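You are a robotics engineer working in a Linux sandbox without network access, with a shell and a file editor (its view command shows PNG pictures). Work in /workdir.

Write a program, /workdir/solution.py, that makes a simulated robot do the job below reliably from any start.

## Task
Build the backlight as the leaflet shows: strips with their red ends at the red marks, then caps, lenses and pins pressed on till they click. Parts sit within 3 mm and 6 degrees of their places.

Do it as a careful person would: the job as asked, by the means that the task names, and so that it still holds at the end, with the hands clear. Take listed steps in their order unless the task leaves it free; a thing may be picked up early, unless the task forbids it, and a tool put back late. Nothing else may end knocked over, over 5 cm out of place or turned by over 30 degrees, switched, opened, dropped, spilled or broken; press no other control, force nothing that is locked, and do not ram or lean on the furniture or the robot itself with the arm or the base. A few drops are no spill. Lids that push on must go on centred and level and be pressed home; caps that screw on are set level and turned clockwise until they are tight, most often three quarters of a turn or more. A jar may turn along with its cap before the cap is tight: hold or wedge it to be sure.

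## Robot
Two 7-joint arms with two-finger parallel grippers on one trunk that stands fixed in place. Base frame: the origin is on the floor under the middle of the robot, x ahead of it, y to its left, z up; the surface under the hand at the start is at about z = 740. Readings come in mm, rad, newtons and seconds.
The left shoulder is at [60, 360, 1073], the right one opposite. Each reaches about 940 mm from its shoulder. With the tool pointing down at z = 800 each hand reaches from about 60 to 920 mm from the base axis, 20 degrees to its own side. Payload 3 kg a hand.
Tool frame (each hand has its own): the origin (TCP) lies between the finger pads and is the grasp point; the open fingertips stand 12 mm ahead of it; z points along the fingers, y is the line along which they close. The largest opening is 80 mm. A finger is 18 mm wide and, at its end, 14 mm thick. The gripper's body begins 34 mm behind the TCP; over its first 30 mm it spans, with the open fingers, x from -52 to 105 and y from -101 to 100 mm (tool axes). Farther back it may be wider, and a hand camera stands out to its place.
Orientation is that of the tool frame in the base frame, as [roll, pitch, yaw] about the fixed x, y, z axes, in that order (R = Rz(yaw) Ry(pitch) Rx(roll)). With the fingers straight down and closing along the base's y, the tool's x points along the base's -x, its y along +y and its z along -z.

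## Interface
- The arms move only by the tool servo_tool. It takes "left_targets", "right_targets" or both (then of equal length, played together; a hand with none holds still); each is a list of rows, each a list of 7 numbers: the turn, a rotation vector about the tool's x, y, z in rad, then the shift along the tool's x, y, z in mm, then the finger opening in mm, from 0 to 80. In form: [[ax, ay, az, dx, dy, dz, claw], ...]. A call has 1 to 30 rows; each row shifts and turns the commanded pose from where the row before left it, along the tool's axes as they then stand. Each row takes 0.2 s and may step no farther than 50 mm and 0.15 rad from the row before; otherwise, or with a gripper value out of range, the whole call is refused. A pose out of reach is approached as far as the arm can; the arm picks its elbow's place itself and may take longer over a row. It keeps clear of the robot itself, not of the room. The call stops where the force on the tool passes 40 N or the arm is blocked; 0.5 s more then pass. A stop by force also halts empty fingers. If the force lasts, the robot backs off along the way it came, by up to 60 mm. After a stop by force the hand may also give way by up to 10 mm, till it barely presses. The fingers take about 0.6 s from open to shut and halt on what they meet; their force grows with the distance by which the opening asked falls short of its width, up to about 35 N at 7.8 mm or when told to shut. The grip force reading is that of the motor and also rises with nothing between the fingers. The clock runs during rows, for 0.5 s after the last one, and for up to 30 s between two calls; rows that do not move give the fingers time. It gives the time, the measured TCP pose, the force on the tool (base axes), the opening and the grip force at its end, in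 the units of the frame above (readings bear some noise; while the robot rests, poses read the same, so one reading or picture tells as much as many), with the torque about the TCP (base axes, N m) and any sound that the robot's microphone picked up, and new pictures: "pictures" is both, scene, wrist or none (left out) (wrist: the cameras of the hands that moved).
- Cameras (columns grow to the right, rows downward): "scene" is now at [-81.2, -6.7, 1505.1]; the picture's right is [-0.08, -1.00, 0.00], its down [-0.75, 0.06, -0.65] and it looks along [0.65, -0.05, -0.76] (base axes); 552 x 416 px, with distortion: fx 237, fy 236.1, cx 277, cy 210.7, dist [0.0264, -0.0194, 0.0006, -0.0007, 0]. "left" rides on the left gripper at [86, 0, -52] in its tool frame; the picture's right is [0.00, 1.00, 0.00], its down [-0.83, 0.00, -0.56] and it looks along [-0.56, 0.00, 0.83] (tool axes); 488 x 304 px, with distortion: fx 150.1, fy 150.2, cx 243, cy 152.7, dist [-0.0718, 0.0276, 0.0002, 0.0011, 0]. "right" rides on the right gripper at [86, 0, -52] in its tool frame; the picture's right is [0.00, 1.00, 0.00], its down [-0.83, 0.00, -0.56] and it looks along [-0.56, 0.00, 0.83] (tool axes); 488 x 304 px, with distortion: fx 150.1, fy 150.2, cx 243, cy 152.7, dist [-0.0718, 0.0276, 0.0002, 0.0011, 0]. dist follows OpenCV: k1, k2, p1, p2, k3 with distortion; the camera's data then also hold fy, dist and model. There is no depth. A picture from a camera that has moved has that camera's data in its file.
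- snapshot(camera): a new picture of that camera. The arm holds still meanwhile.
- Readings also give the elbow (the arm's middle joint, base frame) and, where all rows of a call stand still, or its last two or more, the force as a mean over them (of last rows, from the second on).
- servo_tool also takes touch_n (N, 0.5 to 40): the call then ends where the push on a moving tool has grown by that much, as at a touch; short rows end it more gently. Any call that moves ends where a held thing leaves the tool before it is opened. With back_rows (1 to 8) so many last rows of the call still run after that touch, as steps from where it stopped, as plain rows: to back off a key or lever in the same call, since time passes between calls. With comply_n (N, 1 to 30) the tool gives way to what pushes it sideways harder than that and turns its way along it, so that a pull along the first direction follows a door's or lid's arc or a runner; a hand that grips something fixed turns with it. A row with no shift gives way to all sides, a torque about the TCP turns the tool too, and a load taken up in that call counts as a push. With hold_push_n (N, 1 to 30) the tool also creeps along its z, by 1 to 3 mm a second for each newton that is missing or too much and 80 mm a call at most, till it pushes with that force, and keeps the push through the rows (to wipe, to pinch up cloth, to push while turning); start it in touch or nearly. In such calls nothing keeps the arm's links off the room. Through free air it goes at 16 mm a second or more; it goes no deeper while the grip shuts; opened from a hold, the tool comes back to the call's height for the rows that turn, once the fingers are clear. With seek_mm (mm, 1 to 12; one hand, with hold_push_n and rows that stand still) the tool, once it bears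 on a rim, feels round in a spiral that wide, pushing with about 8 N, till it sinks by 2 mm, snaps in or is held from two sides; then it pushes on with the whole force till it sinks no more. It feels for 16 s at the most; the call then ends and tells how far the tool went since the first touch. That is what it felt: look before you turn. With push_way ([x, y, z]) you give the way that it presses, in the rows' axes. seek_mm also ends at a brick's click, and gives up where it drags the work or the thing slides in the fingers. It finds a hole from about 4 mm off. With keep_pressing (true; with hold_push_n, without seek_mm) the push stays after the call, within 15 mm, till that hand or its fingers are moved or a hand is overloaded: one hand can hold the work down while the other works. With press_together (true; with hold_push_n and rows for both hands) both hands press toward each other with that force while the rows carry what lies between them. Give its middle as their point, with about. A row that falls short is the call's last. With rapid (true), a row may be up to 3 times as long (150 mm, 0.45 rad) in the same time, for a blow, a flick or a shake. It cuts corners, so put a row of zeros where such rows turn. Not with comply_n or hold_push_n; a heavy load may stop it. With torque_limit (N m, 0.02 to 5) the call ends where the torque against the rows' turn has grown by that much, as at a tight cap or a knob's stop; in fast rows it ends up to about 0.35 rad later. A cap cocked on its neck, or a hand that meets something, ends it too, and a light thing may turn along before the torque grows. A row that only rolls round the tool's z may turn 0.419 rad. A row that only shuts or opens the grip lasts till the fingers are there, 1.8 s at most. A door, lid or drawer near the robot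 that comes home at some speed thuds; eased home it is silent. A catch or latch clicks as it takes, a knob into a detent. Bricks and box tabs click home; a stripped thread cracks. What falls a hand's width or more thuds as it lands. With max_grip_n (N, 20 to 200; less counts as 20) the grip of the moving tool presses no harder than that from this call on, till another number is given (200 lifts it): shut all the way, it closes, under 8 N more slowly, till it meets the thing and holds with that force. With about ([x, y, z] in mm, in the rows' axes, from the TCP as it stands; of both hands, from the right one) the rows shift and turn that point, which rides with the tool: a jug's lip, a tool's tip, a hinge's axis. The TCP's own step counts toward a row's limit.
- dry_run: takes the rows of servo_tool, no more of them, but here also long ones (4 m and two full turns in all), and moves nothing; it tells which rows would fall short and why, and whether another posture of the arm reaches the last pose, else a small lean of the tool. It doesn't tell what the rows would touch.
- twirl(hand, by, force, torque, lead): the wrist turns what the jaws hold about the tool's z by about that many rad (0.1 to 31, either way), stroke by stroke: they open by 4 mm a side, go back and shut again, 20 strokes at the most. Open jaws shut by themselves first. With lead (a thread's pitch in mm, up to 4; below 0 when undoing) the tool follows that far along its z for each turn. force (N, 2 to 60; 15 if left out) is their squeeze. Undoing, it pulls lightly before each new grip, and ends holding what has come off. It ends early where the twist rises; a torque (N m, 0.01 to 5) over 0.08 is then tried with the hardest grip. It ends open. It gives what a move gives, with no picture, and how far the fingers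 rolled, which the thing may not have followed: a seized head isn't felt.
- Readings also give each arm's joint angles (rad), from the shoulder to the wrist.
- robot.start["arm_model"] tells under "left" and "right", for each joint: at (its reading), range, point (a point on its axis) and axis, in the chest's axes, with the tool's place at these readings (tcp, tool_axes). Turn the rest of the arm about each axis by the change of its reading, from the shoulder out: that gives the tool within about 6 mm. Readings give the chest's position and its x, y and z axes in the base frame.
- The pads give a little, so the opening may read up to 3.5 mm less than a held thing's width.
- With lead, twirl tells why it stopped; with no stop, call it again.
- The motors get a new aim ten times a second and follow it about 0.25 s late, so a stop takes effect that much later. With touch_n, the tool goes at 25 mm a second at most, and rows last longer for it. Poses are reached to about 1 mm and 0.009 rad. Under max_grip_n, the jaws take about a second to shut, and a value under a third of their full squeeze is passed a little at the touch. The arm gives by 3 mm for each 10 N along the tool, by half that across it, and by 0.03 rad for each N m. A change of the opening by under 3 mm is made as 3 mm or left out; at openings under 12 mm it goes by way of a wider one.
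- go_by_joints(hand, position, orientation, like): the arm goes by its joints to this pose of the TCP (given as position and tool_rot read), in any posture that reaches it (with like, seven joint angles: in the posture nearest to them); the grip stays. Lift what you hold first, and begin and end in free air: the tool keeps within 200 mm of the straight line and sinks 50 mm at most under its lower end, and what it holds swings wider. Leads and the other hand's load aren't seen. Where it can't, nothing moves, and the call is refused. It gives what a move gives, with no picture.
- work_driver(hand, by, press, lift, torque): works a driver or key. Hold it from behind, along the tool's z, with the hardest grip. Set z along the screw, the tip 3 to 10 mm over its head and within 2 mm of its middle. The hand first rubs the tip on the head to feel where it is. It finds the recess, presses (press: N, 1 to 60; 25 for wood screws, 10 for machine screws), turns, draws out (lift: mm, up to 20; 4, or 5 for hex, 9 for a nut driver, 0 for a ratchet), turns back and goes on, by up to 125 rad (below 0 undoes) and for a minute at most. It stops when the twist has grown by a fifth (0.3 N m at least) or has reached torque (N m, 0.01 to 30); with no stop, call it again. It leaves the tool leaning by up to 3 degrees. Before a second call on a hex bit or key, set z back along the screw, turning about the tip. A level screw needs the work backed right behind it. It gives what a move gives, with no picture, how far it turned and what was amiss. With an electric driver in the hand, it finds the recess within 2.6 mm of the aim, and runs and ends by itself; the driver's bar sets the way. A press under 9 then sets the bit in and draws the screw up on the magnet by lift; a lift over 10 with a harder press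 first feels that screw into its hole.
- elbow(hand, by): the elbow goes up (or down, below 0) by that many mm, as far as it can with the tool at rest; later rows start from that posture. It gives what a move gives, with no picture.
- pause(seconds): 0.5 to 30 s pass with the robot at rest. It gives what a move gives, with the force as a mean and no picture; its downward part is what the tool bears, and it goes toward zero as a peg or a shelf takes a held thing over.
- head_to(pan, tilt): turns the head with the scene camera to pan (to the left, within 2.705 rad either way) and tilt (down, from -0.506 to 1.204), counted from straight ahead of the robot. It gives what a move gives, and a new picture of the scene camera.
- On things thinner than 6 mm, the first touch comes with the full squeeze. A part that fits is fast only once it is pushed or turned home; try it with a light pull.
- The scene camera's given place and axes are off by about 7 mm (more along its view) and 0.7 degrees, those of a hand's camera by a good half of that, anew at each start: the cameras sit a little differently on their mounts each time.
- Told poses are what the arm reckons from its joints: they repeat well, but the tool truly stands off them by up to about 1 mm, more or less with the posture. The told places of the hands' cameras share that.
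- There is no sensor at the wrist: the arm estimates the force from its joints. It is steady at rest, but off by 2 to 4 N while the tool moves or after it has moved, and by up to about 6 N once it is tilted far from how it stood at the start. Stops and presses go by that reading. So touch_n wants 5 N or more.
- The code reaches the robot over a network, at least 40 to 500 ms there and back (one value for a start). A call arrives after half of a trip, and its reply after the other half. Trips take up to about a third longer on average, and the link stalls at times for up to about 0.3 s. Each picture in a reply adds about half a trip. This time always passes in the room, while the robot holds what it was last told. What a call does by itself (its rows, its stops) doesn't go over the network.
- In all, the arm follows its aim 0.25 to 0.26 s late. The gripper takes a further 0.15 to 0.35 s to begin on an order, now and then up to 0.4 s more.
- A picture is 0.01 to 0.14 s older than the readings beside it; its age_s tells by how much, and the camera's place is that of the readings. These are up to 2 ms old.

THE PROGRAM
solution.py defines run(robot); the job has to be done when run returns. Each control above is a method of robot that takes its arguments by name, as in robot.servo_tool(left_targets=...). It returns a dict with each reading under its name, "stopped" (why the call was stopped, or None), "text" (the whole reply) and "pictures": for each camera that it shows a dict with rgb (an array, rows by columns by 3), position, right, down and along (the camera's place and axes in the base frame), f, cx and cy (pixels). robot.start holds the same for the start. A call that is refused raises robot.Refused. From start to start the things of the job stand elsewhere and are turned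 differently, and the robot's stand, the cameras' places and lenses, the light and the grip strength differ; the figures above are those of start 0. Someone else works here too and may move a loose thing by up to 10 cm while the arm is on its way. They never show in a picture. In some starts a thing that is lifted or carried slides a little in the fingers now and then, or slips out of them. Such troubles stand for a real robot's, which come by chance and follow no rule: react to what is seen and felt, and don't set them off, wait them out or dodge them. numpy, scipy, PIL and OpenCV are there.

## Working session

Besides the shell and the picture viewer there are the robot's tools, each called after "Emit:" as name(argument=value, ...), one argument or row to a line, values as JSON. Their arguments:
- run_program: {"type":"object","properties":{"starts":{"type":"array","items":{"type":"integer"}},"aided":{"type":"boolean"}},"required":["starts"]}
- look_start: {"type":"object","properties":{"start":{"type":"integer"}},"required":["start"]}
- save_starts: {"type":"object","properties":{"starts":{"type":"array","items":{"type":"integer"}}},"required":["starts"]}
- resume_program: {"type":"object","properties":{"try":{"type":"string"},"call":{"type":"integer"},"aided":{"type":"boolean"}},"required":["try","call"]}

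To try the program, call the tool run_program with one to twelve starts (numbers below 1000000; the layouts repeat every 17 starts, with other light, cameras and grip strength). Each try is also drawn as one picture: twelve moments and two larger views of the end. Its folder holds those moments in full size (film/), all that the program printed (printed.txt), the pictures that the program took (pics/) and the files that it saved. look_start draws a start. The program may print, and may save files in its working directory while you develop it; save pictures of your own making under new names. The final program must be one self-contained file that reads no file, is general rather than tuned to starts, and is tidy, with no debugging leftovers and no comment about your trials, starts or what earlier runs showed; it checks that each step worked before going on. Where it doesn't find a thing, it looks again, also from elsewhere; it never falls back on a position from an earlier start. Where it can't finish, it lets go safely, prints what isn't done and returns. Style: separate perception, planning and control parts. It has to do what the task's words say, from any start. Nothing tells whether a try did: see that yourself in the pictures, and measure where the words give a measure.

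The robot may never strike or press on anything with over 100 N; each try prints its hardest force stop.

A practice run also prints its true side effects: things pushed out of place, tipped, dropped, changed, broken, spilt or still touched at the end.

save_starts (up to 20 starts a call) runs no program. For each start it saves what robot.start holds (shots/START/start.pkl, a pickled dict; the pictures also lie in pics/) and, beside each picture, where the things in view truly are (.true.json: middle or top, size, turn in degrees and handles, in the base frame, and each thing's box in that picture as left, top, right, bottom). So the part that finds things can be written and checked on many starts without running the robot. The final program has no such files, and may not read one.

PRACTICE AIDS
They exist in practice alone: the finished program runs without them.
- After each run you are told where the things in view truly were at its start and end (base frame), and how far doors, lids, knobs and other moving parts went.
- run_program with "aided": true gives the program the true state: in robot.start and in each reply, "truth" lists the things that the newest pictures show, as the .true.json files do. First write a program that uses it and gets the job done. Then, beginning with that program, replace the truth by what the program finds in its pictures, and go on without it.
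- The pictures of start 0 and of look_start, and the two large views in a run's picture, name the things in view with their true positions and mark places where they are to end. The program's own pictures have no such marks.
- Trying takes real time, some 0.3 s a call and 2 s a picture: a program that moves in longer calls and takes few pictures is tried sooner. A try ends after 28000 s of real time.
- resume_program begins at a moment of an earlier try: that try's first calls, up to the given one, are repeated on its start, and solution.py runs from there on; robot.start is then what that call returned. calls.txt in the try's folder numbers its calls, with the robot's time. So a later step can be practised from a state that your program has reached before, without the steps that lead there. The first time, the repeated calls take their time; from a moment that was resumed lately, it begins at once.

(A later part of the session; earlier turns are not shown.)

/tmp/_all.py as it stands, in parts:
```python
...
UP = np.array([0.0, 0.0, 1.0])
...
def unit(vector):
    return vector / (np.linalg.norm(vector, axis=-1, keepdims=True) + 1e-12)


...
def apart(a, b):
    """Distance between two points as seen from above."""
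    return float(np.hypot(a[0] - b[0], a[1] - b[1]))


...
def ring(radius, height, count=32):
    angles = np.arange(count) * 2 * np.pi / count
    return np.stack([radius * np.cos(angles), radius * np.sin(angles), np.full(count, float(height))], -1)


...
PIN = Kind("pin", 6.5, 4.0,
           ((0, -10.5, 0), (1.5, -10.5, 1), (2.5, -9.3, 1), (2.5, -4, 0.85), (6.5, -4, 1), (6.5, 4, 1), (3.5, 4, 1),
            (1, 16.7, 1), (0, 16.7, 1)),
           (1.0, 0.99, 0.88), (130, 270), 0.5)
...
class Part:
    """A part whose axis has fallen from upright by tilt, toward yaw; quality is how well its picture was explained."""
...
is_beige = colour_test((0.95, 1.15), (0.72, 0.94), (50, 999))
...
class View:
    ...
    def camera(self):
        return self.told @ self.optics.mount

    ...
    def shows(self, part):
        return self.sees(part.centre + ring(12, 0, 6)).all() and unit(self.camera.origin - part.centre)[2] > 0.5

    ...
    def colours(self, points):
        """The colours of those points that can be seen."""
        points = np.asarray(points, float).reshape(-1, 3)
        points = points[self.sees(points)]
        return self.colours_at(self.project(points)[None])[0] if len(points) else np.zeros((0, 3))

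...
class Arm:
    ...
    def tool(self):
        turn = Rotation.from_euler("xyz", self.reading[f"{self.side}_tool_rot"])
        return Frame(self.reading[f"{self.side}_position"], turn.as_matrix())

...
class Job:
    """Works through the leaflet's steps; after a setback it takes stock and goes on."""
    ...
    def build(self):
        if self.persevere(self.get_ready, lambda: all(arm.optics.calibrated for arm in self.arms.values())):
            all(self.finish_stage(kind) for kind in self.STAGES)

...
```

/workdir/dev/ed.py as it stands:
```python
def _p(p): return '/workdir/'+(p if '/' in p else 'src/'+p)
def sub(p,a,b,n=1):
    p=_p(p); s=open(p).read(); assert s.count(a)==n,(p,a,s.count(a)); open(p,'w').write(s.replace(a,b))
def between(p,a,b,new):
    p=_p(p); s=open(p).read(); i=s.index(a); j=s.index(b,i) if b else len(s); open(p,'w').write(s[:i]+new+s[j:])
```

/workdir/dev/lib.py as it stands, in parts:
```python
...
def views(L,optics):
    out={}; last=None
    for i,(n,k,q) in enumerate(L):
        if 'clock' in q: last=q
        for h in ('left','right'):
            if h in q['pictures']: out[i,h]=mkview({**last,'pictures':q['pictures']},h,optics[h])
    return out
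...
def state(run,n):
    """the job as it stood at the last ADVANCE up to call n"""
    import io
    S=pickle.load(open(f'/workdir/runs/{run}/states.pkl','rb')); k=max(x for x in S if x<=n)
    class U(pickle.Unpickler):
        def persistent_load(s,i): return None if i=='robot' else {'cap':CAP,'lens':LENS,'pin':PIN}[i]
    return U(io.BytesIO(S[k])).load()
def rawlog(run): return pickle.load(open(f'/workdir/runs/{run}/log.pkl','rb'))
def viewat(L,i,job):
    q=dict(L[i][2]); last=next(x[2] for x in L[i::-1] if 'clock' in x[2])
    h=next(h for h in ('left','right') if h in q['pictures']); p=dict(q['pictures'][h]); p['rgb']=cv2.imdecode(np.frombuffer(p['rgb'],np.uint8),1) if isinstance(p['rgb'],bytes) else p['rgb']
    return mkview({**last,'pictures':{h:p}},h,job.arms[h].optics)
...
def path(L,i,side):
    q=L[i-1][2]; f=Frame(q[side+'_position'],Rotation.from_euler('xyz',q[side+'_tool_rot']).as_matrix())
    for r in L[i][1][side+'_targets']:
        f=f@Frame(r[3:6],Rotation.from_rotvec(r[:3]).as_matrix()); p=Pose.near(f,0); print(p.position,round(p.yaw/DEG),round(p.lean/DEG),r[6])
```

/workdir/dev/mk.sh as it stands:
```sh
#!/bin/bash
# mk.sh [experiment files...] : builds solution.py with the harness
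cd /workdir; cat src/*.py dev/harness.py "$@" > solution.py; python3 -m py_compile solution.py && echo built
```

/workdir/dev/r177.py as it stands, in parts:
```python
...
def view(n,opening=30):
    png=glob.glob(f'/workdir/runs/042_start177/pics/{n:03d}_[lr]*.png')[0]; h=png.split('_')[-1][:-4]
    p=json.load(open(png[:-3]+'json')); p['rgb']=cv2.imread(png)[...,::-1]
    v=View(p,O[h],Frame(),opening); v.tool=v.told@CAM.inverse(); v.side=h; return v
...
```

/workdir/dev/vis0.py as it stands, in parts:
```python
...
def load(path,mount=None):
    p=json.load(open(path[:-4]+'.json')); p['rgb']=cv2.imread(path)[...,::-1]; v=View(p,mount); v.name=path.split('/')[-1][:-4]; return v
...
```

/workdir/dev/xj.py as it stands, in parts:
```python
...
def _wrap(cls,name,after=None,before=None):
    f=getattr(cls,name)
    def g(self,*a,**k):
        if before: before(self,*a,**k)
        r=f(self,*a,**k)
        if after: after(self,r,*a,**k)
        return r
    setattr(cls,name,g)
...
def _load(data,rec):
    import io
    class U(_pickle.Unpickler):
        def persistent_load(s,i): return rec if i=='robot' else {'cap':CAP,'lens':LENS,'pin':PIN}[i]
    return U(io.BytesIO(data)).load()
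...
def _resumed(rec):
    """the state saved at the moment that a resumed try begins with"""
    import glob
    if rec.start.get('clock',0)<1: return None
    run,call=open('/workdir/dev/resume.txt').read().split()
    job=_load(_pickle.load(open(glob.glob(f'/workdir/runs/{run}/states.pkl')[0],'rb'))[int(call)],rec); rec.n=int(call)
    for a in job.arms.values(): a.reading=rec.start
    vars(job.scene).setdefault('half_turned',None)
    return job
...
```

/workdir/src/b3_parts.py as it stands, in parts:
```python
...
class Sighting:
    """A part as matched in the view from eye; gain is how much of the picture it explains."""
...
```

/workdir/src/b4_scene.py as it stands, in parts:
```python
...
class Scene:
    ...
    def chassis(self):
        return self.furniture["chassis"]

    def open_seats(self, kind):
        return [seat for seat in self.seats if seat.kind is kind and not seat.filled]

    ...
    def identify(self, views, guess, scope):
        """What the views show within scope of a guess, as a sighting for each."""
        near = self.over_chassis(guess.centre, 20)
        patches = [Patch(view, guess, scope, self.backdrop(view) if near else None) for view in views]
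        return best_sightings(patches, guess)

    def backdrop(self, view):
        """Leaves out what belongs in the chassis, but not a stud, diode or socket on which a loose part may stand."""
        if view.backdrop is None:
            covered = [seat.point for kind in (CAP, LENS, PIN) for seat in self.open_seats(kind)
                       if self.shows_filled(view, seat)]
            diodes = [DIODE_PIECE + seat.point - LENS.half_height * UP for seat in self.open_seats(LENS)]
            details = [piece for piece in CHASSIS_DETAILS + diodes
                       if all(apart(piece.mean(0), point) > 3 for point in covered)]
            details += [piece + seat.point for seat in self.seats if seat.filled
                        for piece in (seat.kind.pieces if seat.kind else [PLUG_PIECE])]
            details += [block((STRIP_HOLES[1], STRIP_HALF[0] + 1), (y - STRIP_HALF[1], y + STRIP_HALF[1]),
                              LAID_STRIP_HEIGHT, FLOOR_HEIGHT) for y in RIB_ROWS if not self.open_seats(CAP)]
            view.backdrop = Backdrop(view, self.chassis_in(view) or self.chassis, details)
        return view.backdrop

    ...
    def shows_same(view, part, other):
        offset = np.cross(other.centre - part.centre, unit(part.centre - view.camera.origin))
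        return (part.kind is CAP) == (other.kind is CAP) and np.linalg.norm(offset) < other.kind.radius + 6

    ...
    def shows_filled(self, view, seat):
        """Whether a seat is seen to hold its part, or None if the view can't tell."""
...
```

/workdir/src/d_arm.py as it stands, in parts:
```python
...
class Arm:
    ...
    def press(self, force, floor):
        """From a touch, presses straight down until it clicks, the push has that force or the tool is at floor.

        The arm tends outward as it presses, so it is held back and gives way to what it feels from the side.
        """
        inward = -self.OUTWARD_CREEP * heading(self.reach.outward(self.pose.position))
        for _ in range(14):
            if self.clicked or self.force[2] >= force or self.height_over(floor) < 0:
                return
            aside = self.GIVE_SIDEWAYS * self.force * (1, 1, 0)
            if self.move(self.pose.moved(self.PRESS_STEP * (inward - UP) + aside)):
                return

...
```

View /workdir/v/a.png

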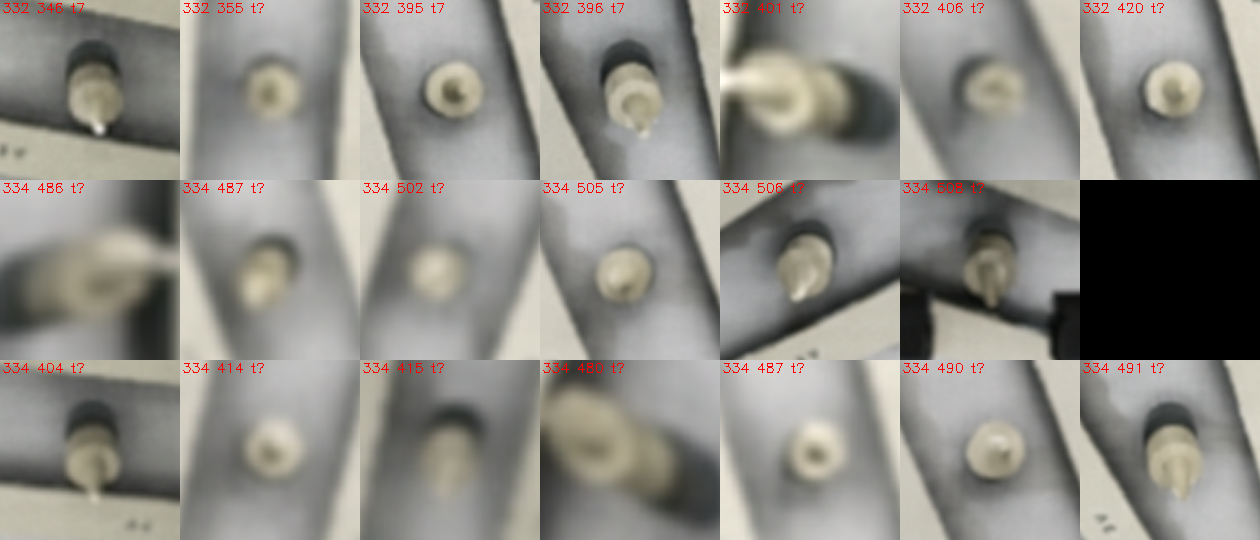

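```bash
cd /workdir && sed -n 20,32p src/b3_parts.py && python3 - <<'EOF'
import sys
sys.path.insert(0,'/workdir/dev')
from ed import *
sub('b4_scene.py','''        """What the views show within scope of a guess, as a sighting for each."""
''','''        """What the views show within scope of a guess, as a sighting for each."""
        pin = self.pin_in_socket(views[0], guess)
        if pin:
            return [Sighting(pin, view.camera.origin, 0.0) for view in views]
''')
sub('b4_scene.py','''    def backdrop(self, view):
''','''    def pin_in_socket(self, view, guess):
        """The pin that stands loose in a socket at a guess, or None; with the socket it looks like a lying one."""
        for seat in self.open_seats(PIN):
            pin = Part(PIN, self.chassis(seat.point))
            if self.shows_same(view, guess, pin) and view.shows(pin) and self.shows_filled(view, seat):
                return pin
        return None

    def backdrop(self, view):
''')
sub('d_arm.py','for _ in range(14):','for _ in range(20):')
EOF
cd dev && cat > p2.py <<'EOF'
from lib import *
for run,a,b in (('043_start332',346,440),('043_start334',404,600),('043_start333',240,429),('043_start335',299,546)):
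    L=rawlog(run); print('==',run); last=None
    for i in range(a,min(b,len(L)-1)+1):
        if not any(h in L[i][2]['pictures'] for h in ('left','right')): continue
        job=state(run,i); sc=job.scene; v=viewat(L,i,job)
        for s in sc.open_seats(PIN):
            p=sc.chassis(s.point); pin=Part(PIN,p)
            if not v.shows(pin): continue
            T=[t for t in L[i][2].get('truth') or [] if 'pin' in t['name'] and apart(t['centre'],p)<25]
            fr=[is_beige(v.colours(p+(4+dz)*UP+ring(4.5,0,12))).mean() for dz in (0,)]
            if max(fr)>.15 or T: print(i,s.point[0].round(),'steep',unit(v.camera.origin-p)[2].round(2),'beige',round(fr[0],2),T and ((T[0]['centre']-p).round().tolist(),T[0]['tilt']) or '',end=' | ')
    print()
EOF
python3 p2.py | sed 's/steep //g; s/beige /b/g; s/\.0\b//g' | cut -c1-2300
```

```text
@dataclass
class Sighting:
    """A part as matched in the view from eye; gain is how much of the picture it explains."""
    part: Part
    eye: np.ndarray
    gain: float

    @property
    def ray(self):
        return unit(self.part.centre - self.eye)

== 043_start332
346 40 0.84 b1 ([0, 1, 10], 7) | 350 40 0.69 b1  | 351 40 0.63 b1  | 354 40 0.71 b1  | 355 40 0.99 b1  | 357 40 0.63 b0.83  | 395 40 1 b1 ([-0, 1, 10], 7) | 396 40 0.89 b1 ([-0, 1, 10], 7) | 401 40 0.77 b1  | 402 40 0.6 b1  | 405 40 0.64 b1  | 406 40 0.98 b1  | 408 40 0.53 b1  | 420 40 1 b1  | 421 40 0.89 b1 ([-0, 1, 10], 7) | 426 40 0.76 b1  | 431 40 0.63 b1  | 432 40 0.98 b0.92  | 433 40 0.81 b1  | 434 40 0.57 b1  | 435 40 0.72 b1 ([-1, 1, 10], 7) | 436 40 1 b1 ([-1, 1, 10], 7) | 437 40 0.89 b1  | 
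== 043_start334
404 40 0.81 b1  | 408 40 0.66 b1  | 409 40 0.64 b1  | 412 40 0.69 b1  | 414 40 1 b1  | 415 40 0.87 b1  | 416 40 0.66 b1  | 480 -40 0.66 b1  | 480 40 0.76 b1  | 481 -40 0.53 b1  | 481 40 0.63 b1  | 483 -40 0.52 b1  | 483 40 0.63 b1  | 486 -40 0.72 b1  | 487 -40 0.95 b1  | 487 40 1 b1  | 489 -40 0.56 b1  | 489 40 0.56 b1  | 490 40 1 b1  | 491 40 0.88 b1  | 497 -40 0.65 b1  | 497 40 0.74 b1  | 498 -40 0.6 b1  | 498 40 0.73 b1  | 501 -40 0.71 b1  | 501 40 0.62 b1  | 502 -40 0.99 b1  | 502 40 0.97 b1  | 503 40 0.88 b1  | 504 -40 0.62 b1  | 504 40 0.59 b1  | 505 -40 1 b1  | 506 -40 0.87 b1  | 506 40 0.63 b1  | 507 -40 0.7 b1  | 508 -40 0.79 b1  | 520 40 0.67 b1  | 522 40 0.67 b1  | 523 -40 0.51 b0.42  | 523 40 0.6 b1 ([2, 0, 11], 5) | 526 40 0.7 b1  | 527 40 0.97 b1  | 528 -40 0.67 b0.58  | 529 40 0.64 b1  | 530 -40 0.99 b0 ([22, -7, -5], 90) | 531 -40 0.88 b0 ([22, -7, -5], 90) | 559 -40 0.8 b0.17  | 559 40 1 b0.58  | 560 40 0.9 b0.83  | 565 40 0.81 b0.67  | 566 -40 0.57 b0.58  | 566 40 0.68 b1  | 571 40 0.97 b0.67  | 572 40 0.77 b1  | 573 40 0.54 b1  | 
== 043_start333
240 40 0.81 b0 ([14, 5, -5], 90) | 244 40 0.91 b0.25  | 245 40 0.71 b0.5  | 248 40 0.5 b0.33  | 267 40 0.67 b0.33  | 301 40 1 b0 ([14, 5, -5], 90) | 302 40 0.89 b0.25  | 312 40 0.96 b0 ([15, 4, -5], 90) | 313 40 0.91 b0.25  | 333 40 0.89 b0.33  | 334 40 0.69 b0.67  | 402 40 0.69 b0 ([1, 2, 25], 0) | 428 40 0.92 b1 ([-0, -0, 4], 1) | 
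== 043_start335
299 40 0.82 b0 ([22, 7, -5], 90) | 302 40 0.54 b0.17  | 326 -40 0.69 b0 ([-2, -1, 26], 1) | 326 40 0.64 b0.08 ([22, 8, -5], 90) | 341 40 0.98 b0 ([22, 7, -5], 90) | 342 40 0.93 b0 ([22, 7, -5], 90) | 350 40 0.94 b0 ([24, 6, -5], 90) | 351 40 0.9 b0 ([24, 6, -5], 90) | 466 40 0.7 b0 ([0, 1, 25], 0) | 470 40 0.81 b0.33 ([-9, -6, -2], 67) | 476 40 0.77 b0.42  | 477 40 0.71 b0.58 ([-9, -6, -2], 67) | 480 40 0.62 b0.58  | 481 40 0.97 b0.33  | 482 40 0.84 b0.42  | 483 40 0.58 b0.83  | 487 40 0.99 b0.25  | 488 40 0.81 b0.17  | 496 40 0.95 b0 ([-16, 3, -5], 90) | 532 40 0.69 b0 ([0, 1, 25], 0) | 545 40 0.92 b1 ([-1, 1, 4], 0) | 
```

```bash
cd /workdir && python3 - <<'EOF'
s=open('dev/xj.py').read()
a=s.index("    run,call=open('/workdir/dev/resume.txt')"); b=s.index("    for a in job.arms.values(): a.reading=rec.start")
s=s[:a]+'''    jobs=[(_load(_pickle.load(open(glob.glob(f'/workdir/runs/{run}/states.pkl')[0],'rb'))[int(call)],rec),int(call)) for run,call in map(str.split,open('/workdir/dev/resume.txt').read().strip().split('\\n'))]
    job,rec.n=min(jobs,key=lambda p:sum(np.linalg.norm(a.tool.origin-rec.start[h+'_position']) for h,a in p[0].arms.items()))
'''+s[b:]
open('dev/xj.py','w').write(s)
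EOF
printf '043_start332 393\n043_start334 489\n' > dev/resume.txt
cat > dev/xpin.py <<'EOF'

CAP_CLOCK=420
def scenario(rec,job):
    _wrap(Job,'press_home',lambda s,r,p: print('press home',p.kind.name,r))
    Job.STAGES=(PIN,)
    Job.wind_up=lambda s: print('END open',len(s.scene.open_seats(PIN)),[(t['centre'],t['tilt']) for t in rec.truth or [] if 'pin' in t['name']])
    job.build()
EOF
dev/mk.sh dev/xj.py dev/xpin.py; sed -n '393,394p' runs/043_start332/calls.txt; sed -n '489,490p' runs/043_start334/calls.txt
```

```text
built
393 844.3 s servo_tool
394 848.7 s servo_tool
489 1138.7 s servo_tool
490 1156.3 s servo_tool
```

Emit:
resume_program(
  try="043_start332",
  call=393,
  aided=true,
)

```text
start 332: the program ran to its end; ended at 874 s after 17 calls; force stops 0; side effects: none; picture: runs/044_start332/film.png
truly, at the start (base frame, mm): backlight chassis middle [608.0, -80.0, 750.0], turned 2.0 degrees; diode strip middle [552.0, -246.0, 762.0], turned 3.0 degrees; diode strip middle [555.0, -296.0, 762.0], turned 3.0 degrees; diode strip middle [557.0, -346.0, 762.0], turned 3.0 degrees; retaining cap middle [794.0, -422.0, 757.0], turned -69.0 degrees; retaining cap middle [729.0, -563.0, 745.0], turned 30.0 degrees; retaining cap middle [748.0, -409.0, 757.0], turned -118.0 degrees; retaining cap middle [540.0, -561.0, 745.0], turned -18.0 degrees; retaining cap middle [514.0, -433.0, 745.0], turned -12.0 degrees; retaining cap middle [537.0, -476.0, 745.0], turned 26.0 degrees; diode lens middle [764.0, 347.0, 744.0], turned -152.0 degrees; diode lens middle [747.0, 220.0, 756.0], turned -90.0 degrees; diode lens middle [737.0, 110.0, 744.0], turned -56.0 degrees; diode lens middle [701.0, 262.0, 756.0], turned -90.0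 degrees; diode lens middle [701.0, 220.0, 756.0], turned -90.0 degrees; diode lens middle [723.0, 163.0, 756.0], turned -121.0 degrees
truly, at the end (base frame, mm): backlight chassis middle [613.0, -84.0, 750.0], turned 2.0 degrees; diode strip middle [611.0, -24.0, 755.0], turned 2.0 degrees; diode strip middle [613.0, -84.0, 755.0], turned 2.0 degrees; diode strip middle [615.0, -144.0, 755.0], turned 2.0 degrees; retaining cap middle [748.0, -79.0, 759.0], turned 13.0 degrees; retaining cap middle [493.0, -28.0, 759.0], turned 87.0 degrees; retaining cap middle [497.0, -148.0, 759.0], turned -53.0 degrees; retaining cap middle [495.0, -88.0, 759.0], turned 28.0 degrees; retaining cap middle [750.0, -139.0, 759.0], turned -12.0 degrees; retaining cap middle [746.0, -19.0, 759.0], turned 64.0 degrees; diode lens middle [764.0, 347.0, 744.0], turned -152.0 degrees; diode lens middle [748.0, 220.0, 756.0], turned -90.0 degrees; diode lens middle [737.0, 110.0, 744.0], turned -56.0 degrees; diode lens middle [701.0, 262.0, 756.0], turned -90.0 degrees; diode lens middle [702.0, 220.0, 756.0], turned -90.0 degrees; diode lens middle [724.0, 163.0, 756.0], turned -121.0 degrees
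[409|872] press home pin True
[410|874] END open 0 []
[410|874] wall 63 calls 410
```

Emit:
resume_program(
  try="043_start334",
  call=489,
  aided=true,
)

```text
start 334: the program ran to its end; ended at 1192 s after 33 calls; force stops 0; side effects: none; picture: runs/045_start334/film.png
truly, at the start (base frame, mm): backlight chassis middle [636.0, -151.0, 750.0], turned 173.0 degrees; diode strip middle [662.0, -314.0, 762.0], turned 3.0 degrees; diode strip middle [665.0, -364.0, 762.0], turned 3.0 degrees; diode strip middle [667.0, -414.0, 762.0], turned 3.0 degrees; retaining cap middle [549.0, -490.0, 745.0], turned 25.0 degrees; retaining cap middle [542.0, -597.0, 745.0], turned -127.0 degrees; diode lens middle [815.0, 257.0, 756.0], turned -100.0 degrees; diode lens middle [805.0, 218.0, 756.0], turned -79.0 degrees; diode lens middle [714.0, 93.0, 744.0], turned -90.0 degrees; diode lens middle [752.0, 251.0, 756.0], turned -79.0 degrees; diode lens middle [757.0, 160.0, 756.0], turned -133.0 degrees; diode lens middle [762.0, 11.0, 744.0], turned -23.0 degrees; diode lens middle [707.0, 242.0, 756.0], turned -79.0 degrees; diode lens middle [714.0, 201.0, 756.0], turned -79.0 degrees; diode lens middle [707.0, 33.0, 744.0], turned 176.0 degrees; support pin middle [553.0, 64.0, 746.0], turned -111.0 degrees
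truly, at the end (base frame, mm): backlight chassis middle [638.0, -149.0, 750.0], turned 173.0 degrees; diode strip middle [646.0, -89.0, 755.0], turned 173.0 degrees; diode strip middle [638.0, -149.0, 755.0], turned 173.0 degrees; diode strip middle [630.0, -209.0, 755.0], turned 173.0 degrees; retaining cap middle [747.0, -223.0, 759.0], turned -44.0 degrees; retaining cap middle [496.0, -192.0, 759.0], turned -10.0 degrees; retaining cap middle [762.0, -104.0, 759.0], turned -75.0 degrees; retaining cap middle [755.0, -164.0, 759.0], turned 36.0 degrees; diode lens middle [805.0, 218.0, 756.0], turned -79.0 degrees; diode lens middle [714.0, 93.0, 744.0], turned -90.0 degrees; diode lens middle [754.0, 252.0, 756.0], turned -66.0 degrees; diode lens middle [757.0, 160.0, 756.0], turned -133.0 degrees; diode lens middle [762.0, 11.0, 744.0], turned -23.0 degrees; diode lens middle [775.0, 218.0, 756.0], turned -106.0 degrees; diode lens middle [714.0, 201.0, 756.0], turned -79.0 degrees; diode lens middle [707.0, 33.0, 744.0], turned 176.0 degrees
[505|1166] press home pin True
[521|1190] press home pin True
[522|1192] END open 0 []
[522|1192] wall 104 calls 522
```

```bash
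cd /workdir && grep -h "PRESS " runs/044_start332/detail.txt runs/045_start334/detail.txt | cut -c1-200; cat src/*.py > solution.py && python3 -m py_compile solution.py && echo "long lines: $(awk 'length>120' solution.py | wc -l)" && cp solution.py bak/final_046.py && cp -r src bak/src_046 && diff bak/final_042.py solution.py; grep -c "truth\|pickle\|open(" solution.py
```

```text
[407|869.0]   PRESS 45 4/2@5.4 7/2@5.4 11/3@5.1 13/4@4.3 16/5@3.9 18/5@3.2 16/4@0.6! xy [ 0.1 -0.5] op 8.6
[503|1163.0]   PRESS 45 4/0@6.3 8/1@6.1 12/1@5.6 14/2@5.3 16/3@4.3 20/4@3.8 23/4@3.4 22/4@0.9! xy [-0.3 -0.6] op 8.9
[519|1187.0]   PRESS 45 4/1@4.5 9/3@4.3 12/1@4.3 16/3@4.2 20/5@3.9 21/4@3.8 25/5@3.4 25/7@0.6! xy [-1.2  1.2] op 8.9
long lines: 0
1345a1346,1348
>         pin = self.pin_in_socket(views[0], guess)
>         if pin:
>             return [Sighting(pin, view.camera.origin, 0.0) for view in views]
1349a1353,1360
>     def pin_in_socket(self, view, guess):
>         """The pin that stands loose in a socket at a guess, or None; with the socket it looks like a lying one."""
>         for seat in self.open_seats(PIN):
>             pin = Part(PIN, self.chassis(seat.point))
>             if self.shows_same(view, guess, pin) and view.shows(pin) and self.shows_filled(view, seat):
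>                 return pin
>         return None
> 
1350a1362
>         """Leaves out what belongs in the chassis, but not a stud, diode or socket on which a loose part may stand."""
1352,1355c1364,1370
<             details = CHASSIS_DETAILS + [piece + seat.point for seat in self.seats if seat.filled
<                                          for piece in (seat.kind.pieces if seat.kind else [PLUG_PIECE])]
<             details += [DIODE_PIECE + seat.point - LENS.half_height * UP
<                         for seat in self.open_seats(LENS) if not self.shows_filled(view, seat)]
---
>             covered = [seat.point for kind in (CAP, LENS, PIN) for seat in self.open_seats(kind)
>                        if self.shows_filled(view, seat)]
>             diodes = [DIODE_PIECE + seat.point - LENS.half_height * UP for seat in self.open_seats(LENS)]
>             details = [piece for piece in CHASSIS_DETAILS + diodes
>                        if all(apart(piece.mean(0), point) > 3 for point in covered)]
>             details += [piece + seat.point for seat in self.seats if seat.filled
>                         for piece in (seat.kind.pieces if seat.kind else [PLUG_PIECE])]
2217c2232
<         for _ in range(14):
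---
>         for _ in range(20):
2679a2695,2697
>         if arm.height_over(put) > 1.7 * part.kind.half_height:
>             seat.filled = True
>             raise Setback(f"a {part.kind.name} stood on the seat already and has clicked home")
0
```

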